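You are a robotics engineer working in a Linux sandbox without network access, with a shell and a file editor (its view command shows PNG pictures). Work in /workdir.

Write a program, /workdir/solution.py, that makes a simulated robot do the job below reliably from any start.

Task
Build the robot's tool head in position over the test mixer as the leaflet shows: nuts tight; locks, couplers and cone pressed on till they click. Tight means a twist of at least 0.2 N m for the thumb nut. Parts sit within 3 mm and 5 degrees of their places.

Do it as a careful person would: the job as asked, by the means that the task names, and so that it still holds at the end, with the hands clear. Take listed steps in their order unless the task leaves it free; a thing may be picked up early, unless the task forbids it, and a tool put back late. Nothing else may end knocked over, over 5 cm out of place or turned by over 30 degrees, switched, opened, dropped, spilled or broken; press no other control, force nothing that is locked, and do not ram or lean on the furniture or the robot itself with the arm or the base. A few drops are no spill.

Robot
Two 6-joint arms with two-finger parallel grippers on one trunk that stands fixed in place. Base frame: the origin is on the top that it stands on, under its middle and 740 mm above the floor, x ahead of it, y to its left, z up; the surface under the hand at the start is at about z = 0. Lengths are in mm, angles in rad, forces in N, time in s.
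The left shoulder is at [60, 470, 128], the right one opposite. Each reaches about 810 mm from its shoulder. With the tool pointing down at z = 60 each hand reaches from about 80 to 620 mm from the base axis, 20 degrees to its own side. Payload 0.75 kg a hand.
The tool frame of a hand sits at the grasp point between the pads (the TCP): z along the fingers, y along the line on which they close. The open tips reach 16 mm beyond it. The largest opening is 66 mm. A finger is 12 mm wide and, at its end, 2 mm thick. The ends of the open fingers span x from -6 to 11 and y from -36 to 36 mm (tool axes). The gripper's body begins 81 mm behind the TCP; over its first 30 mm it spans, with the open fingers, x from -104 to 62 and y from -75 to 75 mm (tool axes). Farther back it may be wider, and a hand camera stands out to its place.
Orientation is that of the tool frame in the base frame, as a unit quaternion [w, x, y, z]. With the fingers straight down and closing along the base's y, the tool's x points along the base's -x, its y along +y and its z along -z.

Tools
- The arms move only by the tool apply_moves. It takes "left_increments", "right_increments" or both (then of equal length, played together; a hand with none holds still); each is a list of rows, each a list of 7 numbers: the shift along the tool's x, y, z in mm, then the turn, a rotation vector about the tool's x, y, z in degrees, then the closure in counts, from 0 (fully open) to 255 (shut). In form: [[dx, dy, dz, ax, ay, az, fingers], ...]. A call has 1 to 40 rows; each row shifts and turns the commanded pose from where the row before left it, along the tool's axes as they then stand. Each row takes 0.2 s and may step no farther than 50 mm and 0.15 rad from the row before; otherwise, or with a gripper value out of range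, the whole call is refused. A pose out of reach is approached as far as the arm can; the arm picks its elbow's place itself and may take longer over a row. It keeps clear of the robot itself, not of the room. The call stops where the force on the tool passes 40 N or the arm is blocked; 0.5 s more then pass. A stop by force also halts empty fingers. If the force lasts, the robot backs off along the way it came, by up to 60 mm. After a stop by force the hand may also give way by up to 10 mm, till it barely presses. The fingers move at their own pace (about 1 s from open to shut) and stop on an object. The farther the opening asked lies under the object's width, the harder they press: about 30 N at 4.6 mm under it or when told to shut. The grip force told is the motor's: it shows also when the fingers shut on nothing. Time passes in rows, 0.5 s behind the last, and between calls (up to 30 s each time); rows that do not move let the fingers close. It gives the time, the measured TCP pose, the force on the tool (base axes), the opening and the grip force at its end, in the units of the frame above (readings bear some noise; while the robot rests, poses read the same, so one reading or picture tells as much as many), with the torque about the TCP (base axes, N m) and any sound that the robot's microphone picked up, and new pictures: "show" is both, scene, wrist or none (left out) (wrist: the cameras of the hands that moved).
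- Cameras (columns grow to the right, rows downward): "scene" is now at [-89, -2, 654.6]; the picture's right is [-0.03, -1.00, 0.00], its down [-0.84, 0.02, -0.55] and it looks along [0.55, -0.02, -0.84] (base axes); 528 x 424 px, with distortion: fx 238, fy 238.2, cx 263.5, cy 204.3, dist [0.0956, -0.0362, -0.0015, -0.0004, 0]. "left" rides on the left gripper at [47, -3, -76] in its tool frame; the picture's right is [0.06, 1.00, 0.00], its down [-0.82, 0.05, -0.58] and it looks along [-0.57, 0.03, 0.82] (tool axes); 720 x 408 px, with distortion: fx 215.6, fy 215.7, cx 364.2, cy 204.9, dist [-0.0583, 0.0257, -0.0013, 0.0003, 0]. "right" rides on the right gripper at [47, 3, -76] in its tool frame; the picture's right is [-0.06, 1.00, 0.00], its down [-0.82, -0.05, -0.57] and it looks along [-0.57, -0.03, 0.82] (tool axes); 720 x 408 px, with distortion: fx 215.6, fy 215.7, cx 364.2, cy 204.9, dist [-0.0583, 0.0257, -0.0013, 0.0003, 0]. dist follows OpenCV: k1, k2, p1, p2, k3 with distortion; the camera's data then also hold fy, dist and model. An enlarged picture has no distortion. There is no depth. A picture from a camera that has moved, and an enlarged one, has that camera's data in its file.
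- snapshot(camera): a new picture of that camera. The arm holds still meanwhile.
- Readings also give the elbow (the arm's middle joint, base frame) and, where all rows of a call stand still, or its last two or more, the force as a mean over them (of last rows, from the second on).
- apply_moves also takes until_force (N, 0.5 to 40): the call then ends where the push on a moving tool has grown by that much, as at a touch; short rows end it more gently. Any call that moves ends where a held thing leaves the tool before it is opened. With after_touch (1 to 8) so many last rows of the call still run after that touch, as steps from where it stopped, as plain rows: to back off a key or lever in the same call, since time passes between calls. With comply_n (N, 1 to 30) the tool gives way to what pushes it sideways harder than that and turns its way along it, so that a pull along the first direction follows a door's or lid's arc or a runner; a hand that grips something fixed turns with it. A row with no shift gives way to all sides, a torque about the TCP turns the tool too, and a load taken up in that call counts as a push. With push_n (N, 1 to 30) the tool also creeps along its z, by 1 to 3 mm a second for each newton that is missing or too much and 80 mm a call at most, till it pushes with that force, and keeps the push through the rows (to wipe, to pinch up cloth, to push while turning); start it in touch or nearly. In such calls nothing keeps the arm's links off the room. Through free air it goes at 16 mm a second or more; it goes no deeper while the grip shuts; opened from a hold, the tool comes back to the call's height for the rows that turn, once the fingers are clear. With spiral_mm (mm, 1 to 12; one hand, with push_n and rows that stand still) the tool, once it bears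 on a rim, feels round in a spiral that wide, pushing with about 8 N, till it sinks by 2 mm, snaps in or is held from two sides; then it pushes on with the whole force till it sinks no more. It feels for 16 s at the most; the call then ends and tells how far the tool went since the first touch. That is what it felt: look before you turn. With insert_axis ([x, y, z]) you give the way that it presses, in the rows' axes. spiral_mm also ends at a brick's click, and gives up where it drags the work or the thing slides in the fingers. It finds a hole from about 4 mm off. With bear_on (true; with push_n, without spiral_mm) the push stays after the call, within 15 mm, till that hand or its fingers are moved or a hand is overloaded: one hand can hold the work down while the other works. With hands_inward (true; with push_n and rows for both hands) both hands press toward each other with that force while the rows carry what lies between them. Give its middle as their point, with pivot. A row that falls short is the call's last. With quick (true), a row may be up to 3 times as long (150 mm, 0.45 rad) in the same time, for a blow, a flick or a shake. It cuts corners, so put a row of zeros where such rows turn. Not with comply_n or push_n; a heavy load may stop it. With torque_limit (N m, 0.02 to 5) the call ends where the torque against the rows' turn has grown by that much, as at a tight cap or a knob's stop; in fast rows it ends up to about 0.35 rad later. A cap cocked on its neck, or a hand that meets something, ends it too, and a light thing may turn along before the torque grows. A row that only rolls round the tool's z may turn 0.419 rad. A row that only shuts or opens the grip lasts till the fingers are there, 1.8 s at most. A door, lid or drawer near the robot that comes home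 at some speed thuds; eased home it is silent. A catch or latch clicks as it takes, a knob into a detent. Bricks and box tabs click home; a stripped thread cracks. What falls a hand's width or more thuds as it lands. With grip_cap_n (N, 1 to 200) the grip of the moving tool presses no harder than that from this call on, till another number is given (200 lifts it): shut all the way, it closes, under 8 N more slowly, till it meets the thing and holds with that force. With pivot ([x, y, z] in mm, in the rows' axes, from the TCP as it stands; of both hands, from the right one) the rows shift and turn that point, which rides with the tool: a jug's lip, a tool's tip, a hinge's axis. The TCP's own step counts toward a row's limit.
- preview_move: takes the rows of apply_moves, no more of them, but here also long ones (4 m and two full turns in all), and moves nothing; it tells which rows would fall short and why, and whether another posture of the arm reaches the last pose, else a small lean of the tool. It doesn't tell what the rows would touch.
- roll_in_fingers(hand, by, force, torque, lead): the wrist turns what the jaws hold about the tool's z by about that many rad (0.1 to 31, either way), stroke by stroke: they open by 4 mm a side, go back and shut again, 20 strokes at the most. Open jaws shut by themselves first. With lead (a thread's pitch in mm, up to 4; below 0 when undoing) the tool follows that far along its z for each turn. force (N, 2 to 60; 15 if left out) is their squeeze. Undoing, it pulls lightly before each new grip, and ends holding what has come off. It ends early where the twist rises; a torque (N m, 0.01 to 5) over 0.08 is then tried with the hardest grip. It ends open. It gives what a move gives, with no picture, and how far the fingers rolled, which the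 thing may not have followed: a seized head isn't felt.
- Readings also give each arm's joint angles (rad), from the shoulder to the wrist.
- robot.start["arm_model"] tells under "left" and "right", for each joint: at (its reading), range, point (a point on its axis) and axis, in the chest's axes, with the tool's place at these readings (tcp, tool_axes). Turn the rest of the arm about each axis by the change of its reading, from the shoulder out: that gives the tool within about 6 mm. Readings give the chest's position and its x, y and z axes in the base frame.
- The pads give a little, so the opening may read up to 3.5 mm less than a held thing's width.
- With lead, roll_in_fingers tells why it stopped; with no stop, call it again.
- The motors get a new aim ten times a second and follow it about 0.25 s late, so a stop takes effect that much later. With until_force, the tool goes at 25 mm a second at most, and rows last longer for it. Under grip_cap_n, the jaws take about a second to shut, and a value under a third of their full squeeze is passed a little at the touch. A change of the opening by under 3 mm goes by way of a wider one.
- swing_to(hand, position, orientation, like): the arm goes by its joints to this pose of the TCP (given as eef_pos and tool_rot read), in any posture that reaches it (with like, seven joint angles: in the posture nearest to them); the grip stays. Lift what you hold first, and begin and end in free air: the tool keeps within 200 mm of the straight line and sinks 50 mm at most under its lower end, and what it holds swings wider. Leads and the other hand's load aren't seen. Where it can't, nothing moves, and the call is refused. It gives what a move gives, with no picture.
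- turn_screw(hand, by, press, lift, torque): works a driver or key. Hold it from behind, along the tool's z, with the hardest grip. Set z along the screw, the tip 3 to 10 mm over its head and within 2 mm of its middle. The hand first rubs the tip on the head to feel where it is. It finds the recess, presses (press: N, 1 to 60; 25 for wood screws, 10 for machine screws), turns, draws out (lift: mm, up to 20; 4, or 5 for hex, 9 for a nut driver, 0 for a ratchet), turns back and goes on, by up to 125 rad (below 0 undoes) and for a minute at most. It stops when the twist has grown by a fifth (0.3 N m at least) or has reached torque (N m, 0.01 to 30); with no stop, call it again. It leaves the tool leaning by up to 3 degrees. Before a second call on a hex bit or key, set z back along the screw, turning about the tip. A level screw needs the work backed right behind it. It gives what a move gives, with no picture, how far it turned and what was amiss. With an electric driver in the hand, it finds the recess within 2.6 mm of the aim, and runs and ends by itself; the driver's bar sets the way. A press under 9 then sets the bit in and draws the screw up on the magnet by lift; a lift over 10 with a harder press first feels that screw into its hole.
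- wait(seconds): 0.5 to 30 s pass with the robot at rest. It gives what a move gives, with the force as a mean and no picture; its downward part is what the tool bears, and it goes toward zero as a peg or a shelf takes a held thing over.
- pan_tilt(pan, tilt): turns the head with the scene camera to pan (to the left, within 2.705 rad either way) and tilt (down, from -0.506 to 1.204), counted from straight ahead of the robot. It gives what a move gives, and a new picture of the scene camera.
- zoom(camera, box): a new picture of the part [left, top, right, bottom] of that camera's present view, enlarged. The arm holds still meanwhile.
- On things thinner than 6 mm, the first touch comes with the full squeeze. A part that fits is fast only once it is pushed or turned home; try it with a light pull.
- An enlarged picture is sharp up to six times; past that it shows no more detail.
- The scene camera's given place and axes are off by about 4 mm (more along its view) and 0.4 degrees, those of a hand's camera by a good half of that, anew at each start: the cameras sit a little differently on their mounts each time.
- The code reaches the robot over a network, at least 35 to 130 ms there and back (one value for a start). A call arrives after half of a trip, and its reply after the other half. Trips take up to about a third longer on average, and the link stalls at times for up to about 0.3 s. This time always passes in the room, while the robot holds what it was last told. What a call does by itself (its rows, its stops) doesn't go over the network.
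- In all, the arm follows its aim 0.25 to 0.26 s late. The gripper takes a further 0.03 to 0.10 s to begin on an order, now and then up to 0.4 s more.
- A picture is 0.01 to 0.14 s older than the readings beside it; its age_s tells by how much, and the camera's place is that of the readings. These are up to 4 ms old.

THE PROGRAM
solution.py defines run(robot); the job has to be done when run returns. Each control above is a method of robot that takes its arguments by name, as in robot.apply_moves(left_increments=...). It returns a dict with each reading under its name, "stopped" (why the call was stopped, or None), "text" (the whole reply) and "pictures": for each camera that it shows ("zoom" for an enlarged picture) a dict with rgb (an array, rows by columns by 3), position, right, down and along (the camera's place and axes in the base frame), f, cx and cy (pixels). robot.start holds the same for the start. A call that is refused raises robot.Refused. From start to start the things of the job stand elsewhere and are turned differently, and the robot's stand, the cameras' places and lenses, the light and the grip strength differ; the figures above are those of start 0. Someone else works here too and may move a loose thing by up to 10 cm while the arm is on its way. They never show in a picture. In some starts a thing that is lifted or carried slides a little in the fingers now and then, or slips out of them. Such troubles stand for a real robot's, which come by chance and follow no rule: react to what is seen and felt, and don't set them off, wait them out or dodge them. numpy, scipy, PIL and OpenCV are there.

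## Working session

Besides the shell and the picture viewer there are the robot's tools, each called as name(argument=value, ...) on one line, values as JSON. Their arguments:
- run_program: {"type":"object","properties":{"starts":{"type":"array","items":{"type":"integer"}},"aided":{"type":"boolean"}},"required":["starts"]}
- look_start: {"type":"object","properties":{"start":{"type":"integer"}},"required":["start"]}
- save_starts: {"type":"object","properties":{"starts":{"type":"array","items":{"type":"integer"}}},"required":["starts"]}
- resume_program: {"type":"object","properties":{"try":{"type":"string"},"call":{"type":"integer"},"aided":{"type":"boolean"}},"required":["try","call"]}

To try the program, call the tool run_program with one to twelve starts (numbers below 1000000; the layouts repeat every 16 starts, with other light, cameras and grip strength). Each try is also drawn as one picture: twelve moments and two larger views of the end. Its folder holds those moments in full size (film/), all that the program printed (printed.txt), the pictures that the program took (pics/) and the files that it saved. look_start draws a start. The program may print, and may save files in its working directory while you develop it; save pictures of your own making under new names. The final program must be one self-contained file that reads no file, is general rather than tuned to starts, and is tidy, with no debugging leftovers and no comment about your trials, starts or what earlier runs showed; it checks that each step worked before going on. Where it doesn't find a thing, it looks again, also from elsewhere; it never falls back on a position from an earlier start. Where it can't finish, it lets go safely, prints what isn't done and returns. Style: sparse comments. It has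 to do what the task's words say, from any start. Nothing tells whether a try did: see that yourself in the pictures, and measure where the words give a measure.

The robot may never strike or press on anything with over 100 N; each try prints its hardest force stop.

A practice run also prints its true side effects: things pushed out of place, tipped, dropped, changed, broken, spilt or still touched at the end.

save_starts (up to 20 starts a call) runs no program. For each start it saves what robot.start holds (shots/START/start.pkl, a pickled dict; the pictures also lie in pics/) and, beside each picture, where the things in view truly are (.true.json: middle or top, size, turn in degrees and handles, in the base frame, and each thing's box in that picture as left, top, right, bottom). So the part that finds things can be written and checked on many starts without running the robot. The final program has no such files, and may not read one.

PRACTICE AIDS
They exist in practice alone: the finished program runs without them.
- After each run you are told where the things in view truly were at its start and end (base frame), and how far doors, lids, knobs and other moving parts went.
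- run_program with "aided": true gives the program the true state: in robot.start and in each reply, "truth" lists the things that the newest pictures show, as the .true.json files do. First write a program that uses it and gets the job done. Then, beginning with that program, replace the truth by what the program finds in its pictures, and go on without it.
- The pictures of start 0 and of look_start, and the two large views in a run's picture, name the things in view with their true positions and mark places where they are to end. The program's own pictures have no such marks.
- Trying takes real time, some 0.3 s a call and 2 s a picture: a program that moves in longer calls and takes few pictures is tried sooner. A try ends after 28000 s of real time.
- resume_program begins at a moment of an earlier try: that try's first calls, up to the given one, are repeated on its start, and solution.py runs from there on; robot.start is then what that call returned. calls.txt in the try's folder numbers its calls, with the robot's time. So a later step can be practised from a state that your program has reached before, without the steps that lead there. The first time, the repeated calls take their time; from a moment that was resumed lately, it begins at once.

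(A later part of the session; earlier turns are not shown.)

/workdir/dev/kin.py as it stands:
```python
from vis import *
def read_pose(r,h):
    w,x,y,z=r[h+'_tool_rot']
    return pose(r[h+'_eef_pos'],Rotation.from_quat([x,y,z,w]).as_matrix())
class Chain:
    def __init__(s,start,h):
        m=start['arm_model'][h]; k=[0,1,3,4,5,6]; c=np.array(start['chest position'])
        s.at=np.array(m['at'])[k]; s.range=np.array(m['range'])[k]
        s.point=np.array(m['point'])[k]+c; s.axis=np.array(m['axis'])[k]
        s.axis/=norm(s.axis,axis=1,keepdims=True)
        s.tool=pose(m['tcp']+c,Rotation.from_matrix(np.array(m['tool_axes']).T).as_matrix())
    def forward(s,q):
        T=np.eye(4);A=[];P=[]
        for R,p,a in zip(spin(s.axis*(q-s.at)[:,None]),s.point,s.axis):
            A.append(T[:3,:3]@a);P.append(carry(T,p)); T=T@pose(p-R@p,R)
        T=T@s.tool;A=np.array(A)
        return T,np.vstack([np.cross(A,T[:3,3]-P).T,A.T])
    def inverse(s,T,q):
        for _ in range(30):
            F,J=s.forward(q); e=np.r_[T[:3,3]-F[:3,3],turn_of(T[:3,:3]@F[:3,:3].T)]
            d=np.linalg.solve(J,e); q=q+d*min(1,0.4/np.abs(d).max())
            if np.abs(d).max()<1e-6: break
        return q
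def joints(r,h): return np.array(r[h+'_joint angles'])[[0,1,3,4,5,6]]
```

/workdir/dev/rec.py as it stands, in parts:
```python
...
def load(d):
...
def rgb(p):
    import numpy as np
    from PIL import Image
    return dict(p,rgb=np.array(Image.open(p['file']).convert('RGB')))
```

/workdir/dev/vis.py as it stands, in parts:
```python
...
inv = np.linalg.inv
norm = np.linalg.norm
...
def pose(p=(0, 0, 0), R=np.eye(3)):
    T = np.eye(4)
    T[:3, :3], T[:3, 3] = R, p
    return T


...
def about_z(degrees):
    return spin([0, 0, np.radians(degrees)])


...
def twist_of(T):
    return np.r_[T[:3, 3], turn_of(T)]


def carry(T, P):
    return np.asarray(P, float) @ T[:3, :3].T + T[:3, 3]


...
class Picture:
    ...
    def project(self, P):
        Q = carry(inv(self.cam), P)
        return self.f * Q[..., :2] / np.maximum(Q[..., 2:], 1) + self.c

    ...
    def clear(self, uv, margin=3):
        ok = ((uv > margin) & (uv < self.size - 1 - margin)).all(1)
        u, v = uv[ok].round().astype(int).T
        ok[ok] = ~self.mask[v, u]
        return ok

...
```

View /workdir/dev/m.png

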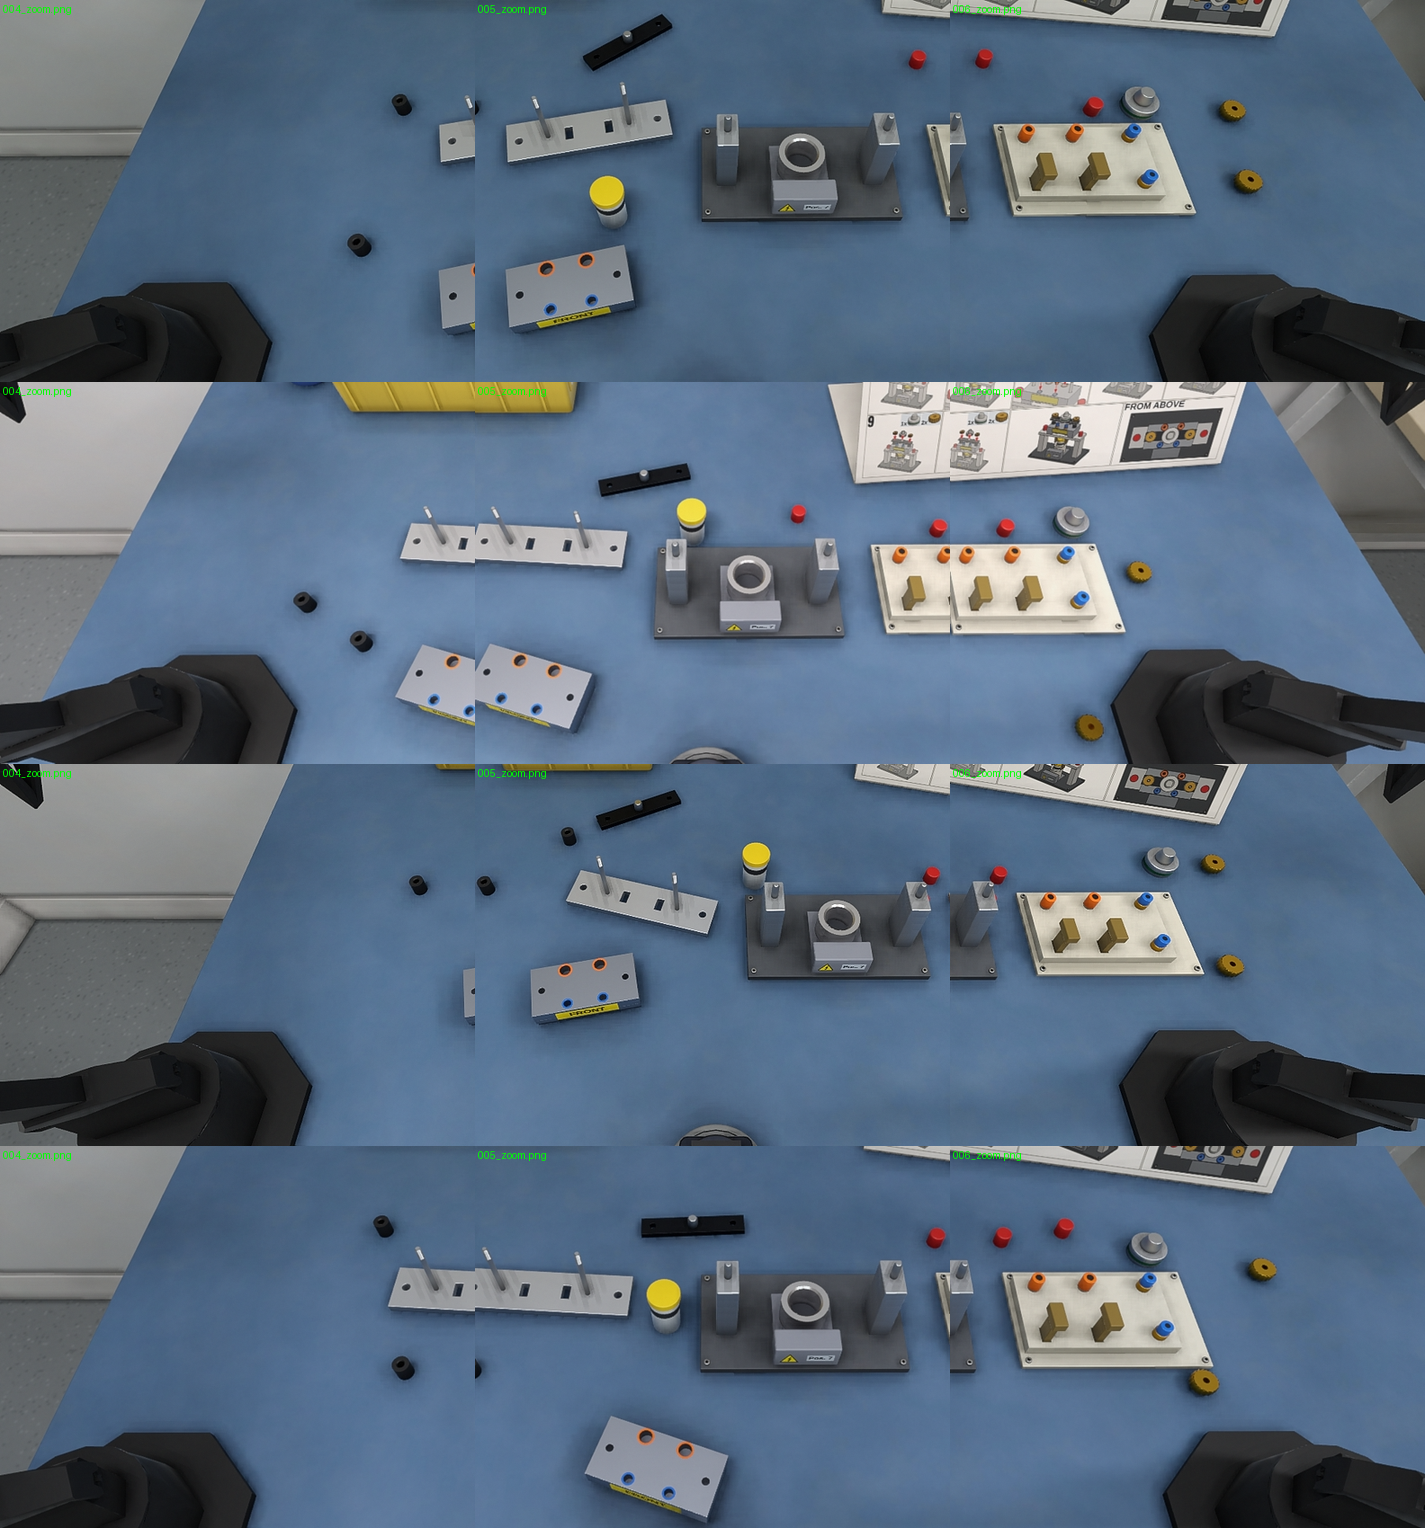

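View /workdir/dev/m2.png

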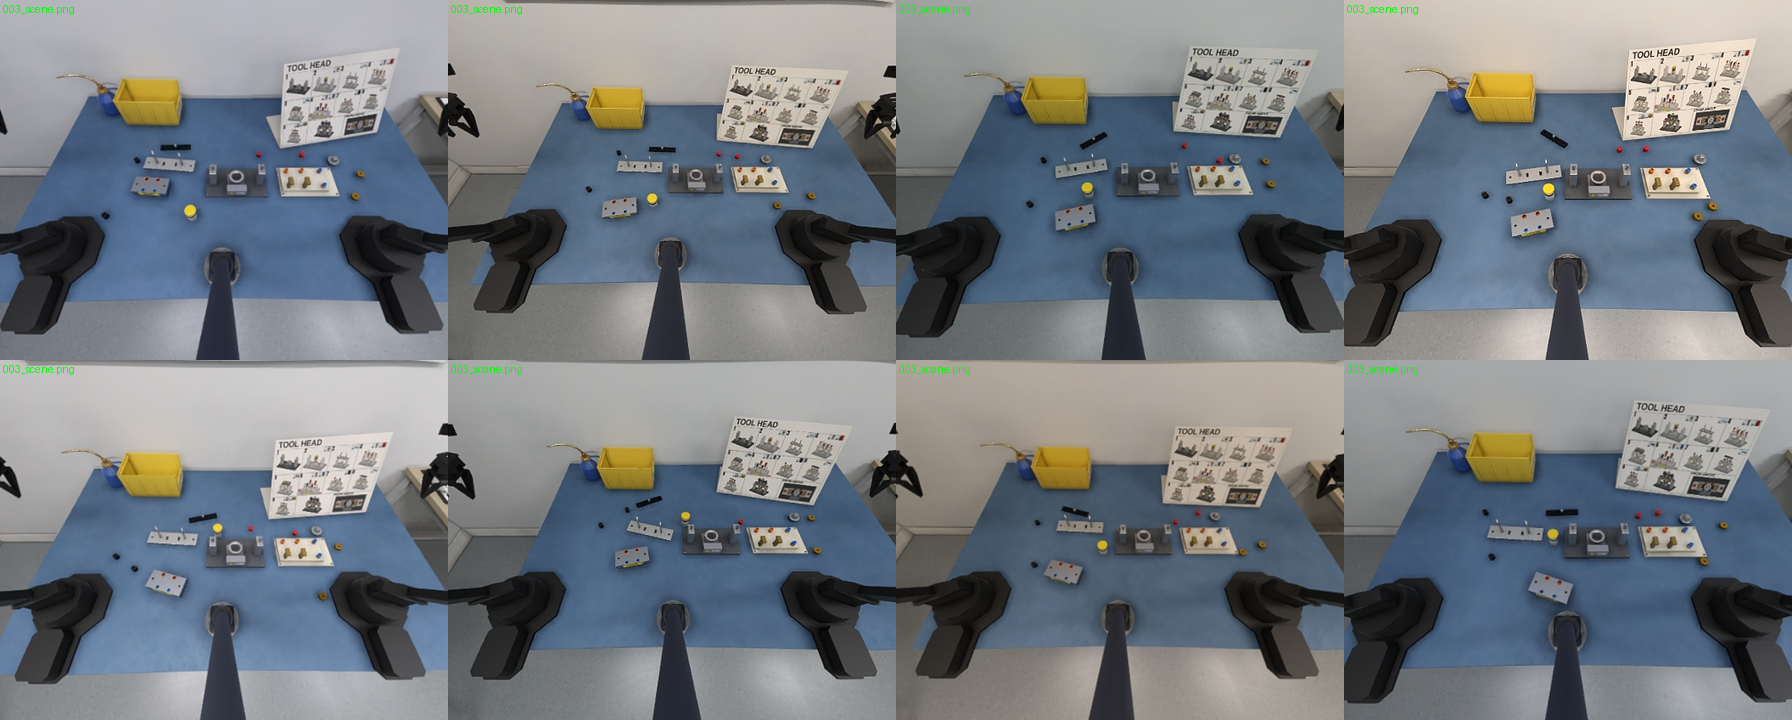

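```bash
cd /workdir; cat > dev/truth.py <<'E'
import json,glob
NAME={'setting vial':'vial','carrier plate':'plate','gripper finger':'finger','gripper body':'body','finger sensor':'sensor','air coupler':'coupler','spacer sleeve':'sleeve','flange bar':'bar','thumb nut':'nut','dock lock':'lock','changer cone':'cone'}
def truth(s):
    out={}
    for f in glob.glob(f'/workdir/shots/{s%16}/pics/*.true.json'):
        for t in json.load(open(f))['things']:
            if t['name'] in NAME: out[(NAME[t['name']],*t['centre'][:2])]=(t['yaw']+90,t['foot_top_z'],t['size'])
    L=[(k[0],k[1],k[2],v[1][0],v[0]) for k,v in out.items()]
    f=max([l for l in L if l[0]=='finger'],key=lambda l:l[2])
    return L+[('dock',f[1]+25,f[2]+185,0,0),('tray',f[1]+30,f[2]-75,0,0)]
if __name__=='__main__':
    seen=set()
    for s in range(16):
        for f in glob.glob(f'/workdir/shots/{s}/pics/*.true.json'):
            for t in json.load(open(f))['things']:
                if t['name'] not in seen: seen.add(t['name']); print(t['name'],t['size'],t.get('foot_top_z'),t.get('centre'))
    for s in range(16): print(s,len(truth(s)),[(l[0],int(l[1]),int(l[2])) for l in truth(s) if l[0] in('cone','nut','lock','dock')])
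E
python3 dev/truth.py; cat > dev/t7.py <<'E'
import sys; sys.path.insert(0,'dev')
import rec
from vis import *
from truth import truth
np.set_printoptions(linewidth=200,suppress=True,precision=2)
pts=dict(vial=[(0,0,62)],lock=[(0,0,18)],nut=[(8,0,14)],sleeve=[(-9,0,12)],bar=[(0,25,8)],plate=[(0,0,10)],body=[(0,0,34)],dock=[(-35,55,9)],tray=[(0,-20,20)],finger=[(0,0,57)],sensor=[(-7,0,25)],coupler=[(-7,0,22)],cone=[(0,0,32)])
C={k:[] for k in pts}
for s in range(8):
    pics=[Picture(rec.rgb(r['pictures']['zoom'])) for n,kw,r in rec.load(f'runs/011_start{s}') if n=='zoom']
    mat=np.median(pics[1].rgb[100:].reshape(-1,3),0); print(s,mat,pics[1].f,pics[0].c,pics[1].c,norm(pics[0].cam-pics[1].cam))
    for k,x,y,z,yaw in truth(s):
        for p in pics:
            uv=p.project(carry(pose((x,y,z),about_z(yaw if k in('plate','bar','body') else 0)),pts[k]))
            if p.clear(uv)[0]:
                u,v=uv[0].astype(int); C[k].append(np.log(np.median(p.rgb[v-2:v+3,u-2:u+3].reshape(-1,3),0)+25)-np.log(mat+25)); break
M=np.array([[1,1,1],[1,0,-1],[.5,-1,.5]])/[[3],[1],[1]]
for k in C:
    if C[k]: c=np.array(C[k])@M.T; print(k,len(c),np.median(c,0),c.std(0),c.min(0),c.max(0))
E
python3 dev/t7.py
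```

```text
setting vial [35.0, 35.0, 62.0] [0.0, 62.0] [157.0, 101.0, 31.0]
carrier plate [192.0, 52.0, 86.0] [0.0, 86.0] [370.0, 206.0, 43.0]
gripper finger [14.0, 28.0, 57.0] [6.0, 63.0] [265.0, -235.0, 35.0]
gripper body [120.0, 60.0, 34.0] [0.0, 34.0] [264.0, 251.0, 17.0]
finger sensor [14.0, 14.0, 33.0] [6.0, 39.0] [325.0, -235.0, 23.0]
spacer sleeve [18.0, 18.0, 20.0] [0.0, 20.0] [162.0, 383.0, 10.0]
flange bar [124.0, 24.0, 20.0] [0.0, 20.0] [459.0, 194.0, 10.0]
air coupler [15.0, 15.0, 27.0] [12.0, 39.0] [265.0, -355.0, 26.0]
thumb nut [27.0, 27.0, 14.0] [0.0, 14.0] [231.0, -458.0, 7.0]
dock lock [18.0, 18.0, 18.0] [0.0, 18.0] [417.0, -146.0, 9.0]
0 18 [('nut', 231, -458), ('lock', 417, -146), ('nut', 323, -507), ('lock', 415, -317), ('dock', 290, -50)]
1 18 [('nut', 177, -397), ('lock', 410, -296), ('nut', 218, -533), ('lock', 425, -217), ('dock', 290, -100)]
2 18 [('nut', 272, -529), ('lock', 453, -266), ('nut', 370, -549), ('lock', 377, -384), ('dock', 290, -100)]
3 18 [('nut', 171, -398), ('lock', 436, -196), ('nut', 205, -453), ('lock', 438, -295), ('dock', 290, -100)]
4 18 [('nut', 76, -334), ('lock', 350, -121), ('nut', 262, -449), ('lock', 327, -300), ('dock', 240, -50)]
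5 18 [('nut', 244, -542), ('lock', 339, -269), ('nut', 398, -582), ('lock', 381, -291), ('dock', 290, -150)]
6 18 [('nut', 271, -555), ('lock', 382, -247), ('nut', 239, -473), ('lock', 432, -353), ('dock', 290, -100)]
7 18 [('nut', 215, -441), ('lock', 402, -268), ('nut', 356, -555), ('lock', 415, -343), ('dock', 290, -100)]
8 18 [('nut', 192, -496), ('lock', 343, -224), ('nut', 302, -484), ('lock', 428, -333), ('dock', 290, -100)]
9 18 [('nut', 241, -440), ('lock', 364, -247), ('nut', 372, -476), ('lock', 445, -284), ('dock', 290, -50)]
10 18 [('nut', 194, -490), ('lock', 336, -219), ('nut', 353, -486), ('lock', 457, -257), ('dock', 290, -100)]
11 18 [('nut', 192, -425), ('lock', 405, -276), ('nut', 284, -483), ('lock', 364, -356), ('dock', 290, -100)]
12 18 [('nut', 195, -456), ('lock', 482, -184), ('nut', 345, -530), ('lock', 410, -275), ('dock', 290, -100)]
13 18 [('nut', 179, -478), ('lock', 484, -274), ('nut', 202, -383), ('lock', 393, -369), ('dock', 290, -100)]
14 18 [('nut', 219, -284), ('lock', 458, -79), ('nut', 337, -375), ('lock', 467, -225), ('dock', 290, 0)]
15 18 [('nut', 132, -341), ('lock', 491, -128), ('nut', 371, -365), ('lock', 359, -128), ('dock', 290, 0)]
0 [ 88. 115. 150.] 722.5 [717.6 163.9] [262.3 164.2] 0.0
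1 [ 93. 116. 140.] 646.0 [717.3 163.9] [262.4 164.1] 0.0
2 [ 76. 101. 127.] 727.4 [717.9 163.9] [262.3 164. ] 0.0
3 [103. 125. 149.] 776.2 [718.3 163.9] [262.3 163.9] 0.0
4 [101. 127. 159.] 665.1 [717.5 163.9] [262.3 164.1] 7.071104418104872e-05
5 [ 83. 110. 140.] 663.9 [717.3 163.9] [262.3 164.3] 7.070957885234563e-05
6 [ 87. 105. 124.] 658.6 [717.2 163.9] [262.4 164.1] 7.071160054497742e-05
7 [ 81. 106. 137.] 757.7 [718.  163.9] [262.3 163.9] 0.0
vial 8 [ 0.15  1.76 -0.59] [0.04 0.17 0.07] [ 0.1   1.43 -0.63] [ 0.23  1.91 -0.45]
lock 16 [-0.29  1.31  0.53] [0.16 0.49 0.18] [-0.39  0.26  0.01] [0.13 1.7  0.6 ]
nut 16 [-0.2   1.53 -0.34] [0.13 0.54 0.15] [-0.57  0.06 -0.38] [-0.04  1.66 -0.01]
sleeve 16 [-1.12  0.23  0.01] [0.37 0.11 0.02] [-1.23 -0.02 -0.01] [-0.08  0.29  0.1 ]
bar 8 [-1.15  0.35  0.01] [0.03 0.07 0.01] [-1.22  0.29 -0.02] [-1.1   0.5   0.03]
plate 8 [0.34 0.41 0.  ] [0.01 0.01 0.  ] [ 0.32  0.4  -0.  ] [0.36 0.43 0.01]
body 8 [0.26 0.33 0.02] [0.05 0.01 0.  ] [0.16 0.32 0.02] [0.3  0.34 0.02]
dock 8 [-0.37  0.33  0.01] [0.03 0.01 0.  ] [-0.4   0.31  0.01] [-0.33  0.35  0.02]
tray 8 [ 0.54  0.49 -0.02] [0.02 0.05 0.01] [ 0.5   0.46 -0.03] [ 0.56  0.63 -0.01]
finger 16 [-0.05  1.09 -0.17] [0.22 0.25 0.07] [-0.07  0.48 -0.18] [ 0.53  1.12 -0.01]
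sensor 16 [ 0.22  0.89 -0.01] [0.32 0.57 0.04] [-0.4   0.48 -0.12] [0.43 1.83 0.04]
coupler 16 [ 0.35  0.41 -0.01] [0.25 0.47 0.07] [-0.12 -0.83 -0.1 ] [0.51 0.57 0.17]
```

```bash
cd /workdir; grep step runs/010_start0/printed.txt | cut -c1-150 | head -34; python3 - <<'E'
import pickle,numpy as np
s=pickle.load(open('shots/0/start.pkl','rb'))
print(np.round(s['arm_model']['right']['range'],2).tolist(), s['arm_model']['right']['axis'],s['arm_model']['right']['at'])
E
```

```text
step 1 [  1.5  -3.  -12.5   4.9   0.6  -4.4] [ 0.8  5.  -5.3  1.5  6.  -2. ] [289.  -79.8 190. ] [-7.9, -13.9, -6.1]
step 1 [  1.1  -1.9 -10.4   6.9   2.4  -3.8] [ 2.2  5.4 -5.8  1.5  6.2 -0.6] [288.5 -79.4 190. ] [-3.7, -6.6, 0.4]
step 1 [-0.  -1.3 -8.8  8.9  5.3 -3.9] [ 4.3  6.3 -5.9  1.5  5.4  1.5] [287.8 -78.7 189.6] [-2.0, -5.0, 0.2]
step 1 [ 1.5 -2.5 -6.6  1.1  3.6 -1.3] [ 3.8  9.1 -6.6 11.3  9.1  0.9] [286.1 -78.2 188.6] [-2.4, -2.2, 1.4]
step 1 [ 2.7 -4.4 -6.7  0.6  0.9  0.9] [ 3.6 12.5 -5.  13.9 13.7  0.7] [285.2 -78.9 186.6] [-2.2, -6.2, -0.6]
step 1 [ 2.9 -4.3 -3.2  2.   0.3  2.2] [ 4.4 13.8 -7.  14.4 16.3  1.5] [284.8 -78.7 186.6] [2.0, 1.1, 3.8]
step 1 [ 1.2 -3.9 -4.7  4.9  2.1  1.5] [ 7.1 14.9 -4.  13.6 16.5  4.1] [283.6 -78.7 185.2] [-2.4, -6.0, -0.8]
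step 1 [ 0.6 -3.4 -3.5  6.3  3.4  1.9] [ 8.7 15.9 -3.7 14.1 17.2  5.7] [282.8 -78.4 184.7] [1.9, 2.5, 5.3]
step 1 [ 0.9 -6.1  0.8  1.3 -3.7  3.1] [ 9.4 20.1 -6.6 21.2 26.3  6.5] [280.8 -78.4 183.7] [-3.6, -6.4, -0.3]
step 1 [ 1.5 -5.   0.6  4.7 -2.   4.8] [ 9.8 20.5 -4.8 19.8 26.6  6.8] [280.7 -78.8 183. ] [1.2, 1.0, 4.2]
step 1 [ 1.4 -3.8 -1.9  6.1  2.4  5.7] [10.9 20.8 -0.8 20.3 24.2  7.9] [280.  -78.8 181.7] [3.2, 2.9, 5.8]
step 1 [ 2.  -3.8 -1.3  3.9 -0.3  0.3] [11.3 22.4  0.1 24.6 28.9 15.3] [278.6 -79.2 180.8] [-2.9, -4.8, 0.5]
step 1 [ 1.8 -3.7  0.5  5.2  0.9 -0.3] [12.5 23.7 -0.2 25.2 29.7 17.9] [278.  -78.9 180.3] [1.3, 0.9, 3.4]
step 1 [ 1.7 -5.  -0.1  3.1  0.6  0.7] [13.6 26.5  1.8 29.3 32.  18.9] [276.5 -78.9 178.5] [-2.3, -5.6, 0.4]
step 1 [ 2.  -4.9  2.8  4.5  0.7  1.9] [14.3 27.9  0.5 29.9 33.9 19.7] [276.1 -78.7 178.3] [-1.2, -1.0, 1.3]
step 1 [ 3.4 -2.6  0.2  1.6  3.2  5.8] [13.9 27.1  4.6 34.8 33.4 17.8] [275.  -79.  177.5] [-0.8, -2.6, 1.0]
step -1 [ 1.1 -8.8  1.3 -0.  -1.6  2. ] [14.7 31.1  1.2 33.5 35.2 18.6] [275.2 -78.5 176.7] [0.7, 1.2, 4.3]
step -1 [ -0.4 -10.2  -2.5  -3.   -3.9  -1. ] [14.7 30.2  2.8 33.5 34.5 18.6] [275.1 -78.7 176.6] [-6.6, -10.1, -5.0]
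step -1 [ -0.7 -13.2  -4.   -1.6  -6.2  -2.8] [13.5 30.9  2.  29.  33.8 17.4] [276.5 -79.1 176.5] [-2.5, -3.9, 0.1]
step -1 [ -2.  -13.6  -8.7  -3.   -2.7  -6.9] [13.3 29.2  4.4 27.4 27.3 18.6] [277.2 -78.7 176.5] [-2.6, -4.6, -1.7]
step -1 [ -1.2 -17.4  -8.2  -3.1  -5.7   0.7] [11.  30.7  1.7 24.5 27.3  7.9] [278.9 -78.9 176.6] [-3.9, -5.8, -2.7]
step -1 [ -2.3 -19.2  -8.   -0.5   1.4  -1.8] [10.6 30.2 -0.8 18.9 17.3  7.4] [281.3 -77.4 177.4] [-0.8, -0.3, -0.5]
step -1 [ -2.2 -20.8  -9.5  -2.9  -1.1  -4.7] [ 9.1 29.5 -1.5 18.4 16.8  7.3] [282.1 -77.6 177.9] [-5.6, -8.1, -6.4]
step -1 [ -2.  -23.6  -9.3  -1.8   1.2  -4.6] [ 7.3 30.1 -4.  14.2 11.4  4.2] [284.3 -77.  178.3] [1.1, 1.9, -0.3]
step -1 [ -2.7 -24.4  -9.6  -3.8  -1.3  -9.7] [ 6.5 28.7 -5.9 13.2 10.9  6.3] [285.  -76.9 179.5] [-4.8, -7.9, -6.8]
step -1 [ -1.6 -28.8  -8.   -2.7  -7.2  -1.7] [ 3.9 30.8 -9.7  9.1 13.8 -4.7] [286.9 -77.6 179.7] [-3.4, -4.7, -5.6]
step -1 [ -0.  -29.2 -11.5  -3.1  -1.   -3.1] [ 0.9 29.  -8.5  6.5  4.7 -6.3] [289.3 -77.3 180.1] [-3.3, -4.9, -5.2]
step -1 [ -0.7 -29.9 -12.1  -4.6  -1.5  -3.8] [ -0.   27.4 -10.1   5.    2.1  -8.6] [290.3 -77.  181.3] [-0.1, 1.1, -3.3]
step -1 [ -1.7 -33.9 -10.5   0.3  -0.2   2. ] [ -0.5  29.2 -13.9  -2.9  -2.2 -17.4] [292.7 -76.4 181.6] [0.4, 3.7, -1.5]
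step -1 [ -0.4 -34.5  -9.3  -5.1  -1.6   1.9] [ -3.3  27.5 -17.4  -0.5  -3.8 -20.3] [293.9 -76.  183.4] [-1.8, -3.3, -7.1]
step -1 [ -1.8 -36.7  -9.9   1.6  -0.4  -1.2] [ -3.4  27.5 -19.  -10.2  -8.  -20.2] [296.2 -76.  183.9] [4.9, 6.2, -0.4]
step -1 [ -3.  -38.9  -9.   -0.9  -4.7  -3.9] [ -3.7  27.4 -22.2 -10.7  -6.7 -20.5] [296.6 -75.8 184.9] [-1.5, -0.9, -5.3]
[[-3.05, 3.05], [-1.82, 1.22], [0.0, 0.0], [0.03, 3.11], [-3.05, 3.05], [-1.83, 2.2], [-3.05, 3.05]] [[0.0, 0.0, 1.0], [-0.7718, 0.6358, 0.0], [0.0, 0.0, 0.0], [-0.7718, 0.6358, 0.0], [0.6268, 0.7609, 0.1681], [-0.7719, 0.6357, 0.0008], [-0.0078, -0.0082, -0.9999]] [0.88174, 0.17506, 0.0, 1.22679, 0.00087, 1.75091, 0.88034]
```

```bash
cd /workdir; cat > dev/t8.py <<'E'
import sys; sys.path.insert(0,'dev')
import rec
from kin import *
np.set_printoptions(linewidth=200,suppress=True,precision=1)
L=rec.load('runs/010_start0'); st=L[0][2]; ch=Chain(st,'right')
rs=[r for n,kw,r in L[4:36]]
q0=joints(rs[0],'right')
for r in rs[:18]:
    q=joints(r,'right'); T=read_pose(r,'right'); F=ch.forward(q)[0]
    print((q-q0)*1e3,(ch.inverse(T,q)-q)*1e3,twist_of(inv(F)@T)*[1,1,1,1e3,1e3,1e3],r['right_tool_rot'])
L=rec.load('runs/009_start0'); 
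for h in ('right','left'):
  ch=Chain(st,h); E=[];E2=[]
  for i,(n,kw,r) in enumerate(L):
    if h in r.get('pictures',{}) or (n=='zoom' and kw['camera']==h):
        p=r['pictures'].get(h) or r['pictures']['zoom']
        j=i
        while h+'_eef_pos' not in L[j][2]: j-=1
        rr=L[j][2]
        C=pose(p['position'],Rotation.from_matrix(np.c_[p['right'],p['down'],p['along']]).as_matrix())
        E.append(inv(read_pose(rr,h))@C); E2.append(inv(ch.forward(joints(rr,h))[0])@C)
  for X in (E,E2): print(h,len(X),np.std([twist_of(x@inv(X[0])) for x in X],0)*[10,10,10,1e3,1e3,1e3])
E
python3 dev/t8.py
```

```text
[0. 0. 0. 0. 0. 0.] [ 0.2 -1.   0.3  0.7  0.2  0.5] [ 0.   0.3 -0.4 -0.4 -0.8  0.3] [-0.002, -0.706, 0.708, -0.001]
[2. 0. 0. 0. 0. 0.] [-0.4 -0.6 -0.2  0.7  0.4  1.9] [ 0.1  0.  -0.4 -0.4 -0.8  2.3] [-0.002, -0.706, 0.708, -0.001]
[4. 0. 0. 2. 0. 2.] [-0.3  0.3 -0.4 -1.3 -0.4  2. ] [ 0.  -0.4  0.   1.3  0.2  2.2] [-0.002, -0.706, 0.708, -0.001]
[ 4.  3.  0. 11.  1.  2.] [-0.8  0.1 -1.1 -0.5  2.3  1.4] [ 0.4 -0.3 -0.3 -0.2  1.3  2.2] [-0.006, -0.706, 0.708, 0.003]
[ 4.  7. -1. 11.  8.  4.] [-1.  -0.6  1.5  2.1 -0.1 -0.8] [ 0.3  0.1  0.2 -2.3 -0.3  0.2] [-0.011, -0.706, 0.708, 0.003]
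[ 5.  7.  0. 12.  8.  4.] [-1.2  0.8 -1.5  1.6  2.5 -0.1] [ 0.2 -0.1 -0.1 -2.3  0.7  1.2] [-0.012, -0.706, 0.708, 0.003]
[ 7. 10.  0. 12. 12.  7.] [-0.6 -1.1  1.6  0.8 -1.3 -0.4] [ 0.2 -0.  -0.  -0.3 -1.1  0.1] [-0.014, -0.706, 0.708, 0.002]
[ 7. 10.  0. 14. 12.  9.] [ 1.1 -0.1  1.8 -0.7 -0.6 -0.8] [ 0.   0.4  0.5  0.   1.3 -1.8] [-0.015, -0.706, 0.708, 0.002]
[ 9. 14.  0. 19. 19. 11.] [-0.2  0.1 -1.   1.4  1.5 -2. ] [-0.   0.2 -0.3 -1.5 -0.1 -1.9] [-0.021, -0.706, 0.708, 0.004]
[ 9. 16.  0. 19. 19. 11.] [ 0.2 -1.5  0.7 -0.   1.8 -1.7] [ 0.5  0.4 -0.4 -0.5  0.9 -1.9] [-0.022, -0.706, 0.708, 0.003]
[11. 16.  6. 19. 17. 11.] [-0.7 -1.2 -1.3  0.5  1.4 -0.7] [ 0.2 -0.1 -0.9  0.  -1.2  0. ] [-0.023, -0.706, 0.708, 0.003]
[11. 17.  6. 25. 22. 18.] [-0.4 -0.6 -0.4 -1.2  1.1 -0.2] [ 0.4 -0.2 -0.4  1.   0.7  0.1] [-0.027, -0.703, 0.71, 0.004]
[12. 17.  6. 25. 24. 21.] [-0.1  0.7 -0.6 -0.6 -0.1 -0.6] [-0.1 -0.3  0.1  0.5  0.2 -0.4] [-0.028, -0.703, 0.711, 0.004]
[12. 21.  6. 30. 27. 21.] [ 0.9 -0.5  1.4 -1.5 -0.8  0.4] [ 0.1  0.2  0.2  1.3  0.8 -0.5] [-0.032, -0.703, 0.711, 0.005]
[14. 23.  7. 30. 27. 21.] [-0.3 -1.1 -1.  -0.9  1.1  1.2] [ 0.3 -0.2 -0.8  1.2 -0.5  1.5] [-0.033, -0.703, 0.711, 0.005]
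[14. 23.  9. 35. 29. 21.] [-0.7 -1.9  1.1 -1.  -1.3 -0.7] [ 0.3 -0.4 -0.5  1.9 -1.4 -0. ] [-0.035, -0.703, 0.71, 0.007]
[14. 24.  9. 33. 27. 21.] [ 0.1  1.1 -2.2 -0.3  2.5  0.1] [-0.  -0.  -0.2 -0.3  1.3 -0. ] [-0.036, -0.703, 0.71, 0.006]
[14. 24.  9. 33. 29. 21.] [ 0.   0.2 -0.6 -0.3 -0.3  0. ] [-0.2 -0.1 -0.1  0.6 -0.5 -0. ] [-0.036, -0.703, 0.71, 0.006]
right 30 [1.5 1.8 1.8 0.9 1.  0.6]
right 30 [2.8 2.5 3.9 0.9 0.9 0.7]
left 30 [6.9 9.7 3.4 0.7 1.  0.8]
left 30 [7.8 8.6 4.5 0.7 1.1 0.9]
```

```bash
cd /workdir; python3 dev/t6.py | grep -v "given mount" | cut -c1-200; cat > dev/t9.py <<'E'
import sys,pickle; sys.path.insert(0,'dev')
from kin import *
np.set_printoptions(linewidth=200,suppress=True,precision=2)
for s in (0,5,14):
  st=pickle.load(open(f'shots/{s}/start.pkl','rb'))
  for h in ('left','right'):
    m=st['arm_model'][h]; P=np.array(m['point'])+st['chest position']; print(s,h,P[1],norm(P[3]-P[1]),norm(P[5]-P[3]),norm(np.array(m['tcp'])-m['point'][5]),np.array(m['tcp'])+st['chest position']-st[h+'_eef_pos'], (inv(read_pose(st,h))@Picture(st['pictures'][h]).read)[:3,3], st['pictures'][h]['f'],st['pictures'][h]['dist'])
print(st['pictures']['left'].keys(), st.keys())
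E
python3 dev/t9.py; sed -n 1,40p dev/t4.py | cut -c1-260
```

```text
  off deg [ 0.32  0.59 -0.3  -0.96  0.19 -0.45] flex [ 0. -0. -0.  0. -0. -0.] cam [-1.58  1.87 -0.2 ] [-0.32 -0.16 -0.14] 
     resid at tcp [0.59 0.44 0.45 0.16 0.23 0.06] [1.39 1.38 0.81 0.4  0.42 0.21]
  off deg [ 0.35  0.05 -0.57 -1.    0.02 -0.43] flex [-0.   -0.16 -0.28  0.4   0.03  0.  ] cam [-1.81  1.85 -0.34] [-0.23 -0.15 -0.13] 
     resid at tcp [0.5  0.34 0.39 0.11 0.21 0.07] [1.23 0.81 0.88 0.33 0.32 0.19]
  off deg [-1.16  0.5  -0.58  3.26  0.93 -0.36] flex [ 0. -0. -0.  0. -0. -0.] cam [0.17 0.25 3.76] [-0.57  0.07  0.07] 
     resid at tcp [0.4  0.31 0.43 0.14 0.17 0.08] [0.76 0.8  1.   0.37 0.38 0.29]
  off deg [-1.16 -0.2  -1.09  3.3   0.6  -0.38] flex [-0.   -0.16 -0.51  0.68  0.86 -0.  ] cam [-0.24  0.39  3.72] [-0.3   0.1   0.07] 
     resid at tcp [0.29 0.14 0.42 0.06 0.12 0.07] [0.72 0.28 1.06 0.12 0.32 0.28]
  off deg [ 0.32  0.54 -0.32 -0.95  0.18 -0.62] flex [-0. -0. -0.  0. -0.  0.] cam [-2.04  2.03  2.04] [-0.37 -0.22 -0.19] 
     resid at tcp [0.53 0.42 0.4  0.13 0.24 0.05] [0.92 1.01 1.08 0.34 0.4  0.13]
  off deg [ 0.35  0.   -0.6  -1.01 -0.04 -0.6 ] flex [-0.   -0.17 -0.3   0.52  0.28 -0.  ] cam [-2.28  1.99  1.64] [-0.28 -0.2  -0.18] 
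     resid at tcp [0.42 0.37 0.34 0.1  0.21 0.06] [0.77 0.97 0.82 0.37 0.41 0.18]
  off deg [-1.16  0.44 -0.43  3.15  0.79 -0.26] flex [-0. -0. -0.  0. -0. -0.] cam [ 0.13 -1.91  1.76] [-0.18  0.15  0.15] 
     resid at tcp [0.33 0.29 0.47 0.12 0.14 0.07] [0.82 0.82 1.13 0.36 0.29 0.15]
  off deg [-1.15 -0.04 -1.31  3.2   0.58 -0.24] flex [-0.   -0.13 -0.64  0.68  1.06 -0.  ] cam [ 0.01 -1.83  1.36] [0.03 0.19 0.16] 
     resid at tcp [0.28 0.22 0.5  0.06 0.11 0.05] [0.63 0.59 0.94 0.2  0.26 0.12]
0 left [ 59.9 470.1 127.9] 305.85712350703886 300.0777565898545 199.81171136847811 [-0.1  0.3 -0.2] [ 47.41  -0.78 -76.03] 215.6 [-0.06  0.03 -0.    0.    0.  ]
0 right [  59.9 -469.9  127.9] 305.9078619453904 300.0710915766462 199.71286888931317 [-0.1  0.2  0. ] [ 47.11   2.79 -75.65] 215.6 [-0.06  0.03 -0.    0.    0.  ]
5 left [ 60.1 470.  128. ] 305.89122249584085 300.0121497539725 199.7245352979949 [ 0.1  0.  -0.2] [ 47.65  -0.93 -75.84] 215.6 [-0.06  0.03 -0.    0.    0.  ]
5 right [  60.1 -470.   128. ] 305.9043968301208 299.97549899950167 199.71064067795686 [ 0.2  0.2 -0.1] [ 46.96   2.39 -75.94] 215.6 [-0.06  0.03 -0.    0.    0.  ]
14 left [ 60.1 470.  128. ] 305.88450434763774 299.97268208955296 199.8193434079894 [0. 0. 0.] [ 48.5   -2.63 -76.04] 215.6 [-0.06  0.03 -0.    0.    0.  ]
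14 right [  60.1 -470.   128. ] 305.8919580505509 299.91547142486667 199.71827657978625 [0.1 0.1 0. ] [ 46.7    3.13 -75.76] 215.6 [-0.06  0.03 -0.    0.    0.  ]
dict_keys(['position', 'right', 'down', 'along', 'f', 'cx', 'cy', 'fy', 'dist', 'model', 'age_s', 'rgb']) dict_keys(['stopped', 'text', 'clock', 'left_eef_pos', 'left_tool_rot', 'left_wrist_force', 'left_wrist_torque', 'left_gripper_width', 'left_finger_force', 'left_joint angles', 'left_elbow', 'right_eef_pos', 'right_tool_rot', 'right_wrist_force', 'right_wrist_torque', 'right_gripper_width', 'right_finger_force', 'right_joint angles', 'right_elbow', 'chest position', 'chest axes', 'head pan, tilt', 'pictures', 'arm_model'])
import sys; sys.path.insert(0,'dev')
import rec,draw
from kin import *
from scipy.optimize import least_squares
np.set_printoptions(linewidth=200,suppress=True,precision=2)
def wires(w,g):
    xf,xb,t,ox,oy,ix,iy,y0=g; out=[]
    for s in(-1,1):
        A=np.array([xf,s*(w+y0),16]);A2=np.array([xf,s*(w+y0+t),16]);B=np.array([xb,s*(w+y0),16])
        out+=[(A,B),(A2,A2+[ox,s*oy,-30]),(B,B+[ix,s*iy,-30]),(A,A2)]
    return out
views=[]
for d in ('runs/008_start0','runs/008_start16'):
  L=rec.load(d);tag=None
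  for name,kw,r in L:
    if name=='note': tag=kw['tag']
    if name=='apply_moves': last=r
    if name in('zoom',) and tag=='fingers':
        h=kw['camera']; p=list(r['pictures'].values())[0]; pic=Picture(rec.rgb(p)); T=read_pose(last,h); w=last[h+'_gripper_width']
        pic.cam=inv(T)@pic.read; pic.cam[:3,3]=[47,3 if h=='right' else -3,-76]
        if w>10: views.append((pic,w/2,(d,h)))
groups=sorted({v[2] for v in views})
x=np.r_[9,-3,2,9,9,-11,3,0,np.zeros(3*len(groups))]
def pts(x,w,g):
    P=np.vstack([a+np.outer(np.linspace(.12,.88,14 if norm(b-a)>5 else 3),b-a) for a,b in wires(w,x[:8])]); D=np.vstack([np.tile((b-a)/norm(b-a),(14 if norm(b-a)>5 else 3,1)) for a,b in wires(w,x[:8])])
    k=8+3*groups.index(g); return P-x[k:k+3],D
for px in (10,8,6,4,3,2,2):
    obs=[]
    for pic,w,g in views:
        uv,n=pic.normals(*pts(x,w,g)); off,st=pic.nearest_edge(uv,n,px); obs.append((uv+off[:,None]*n,n,st*pic.clear(uv)))
    def f(x): return np.r_[np.concatenate([((pic.project(pts(x,w,g)[0])-o[0])*o[1]).sum(1)*o[2] for (pic,w,g),o in zip(views,obs)]),x[8:]*0.3]
    r=least_squares(f,x,loss='cauchy',f_scale=px/3); x=r.x
print(x[:8],np.std(r.fun)); print(groups,x[8:].reshape(-1,3))
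ims=[]
for pic,w,g in views[::3]:
    k=8+3*groups.index(g)
    ims.append(draw.overlay(pic,[([([wire(a,b) for a,b in wires(w,x[:8])],pose(-x[k:k+3]))],[])],1))
draw.sheet(ims,'dev/m.png',2)
```

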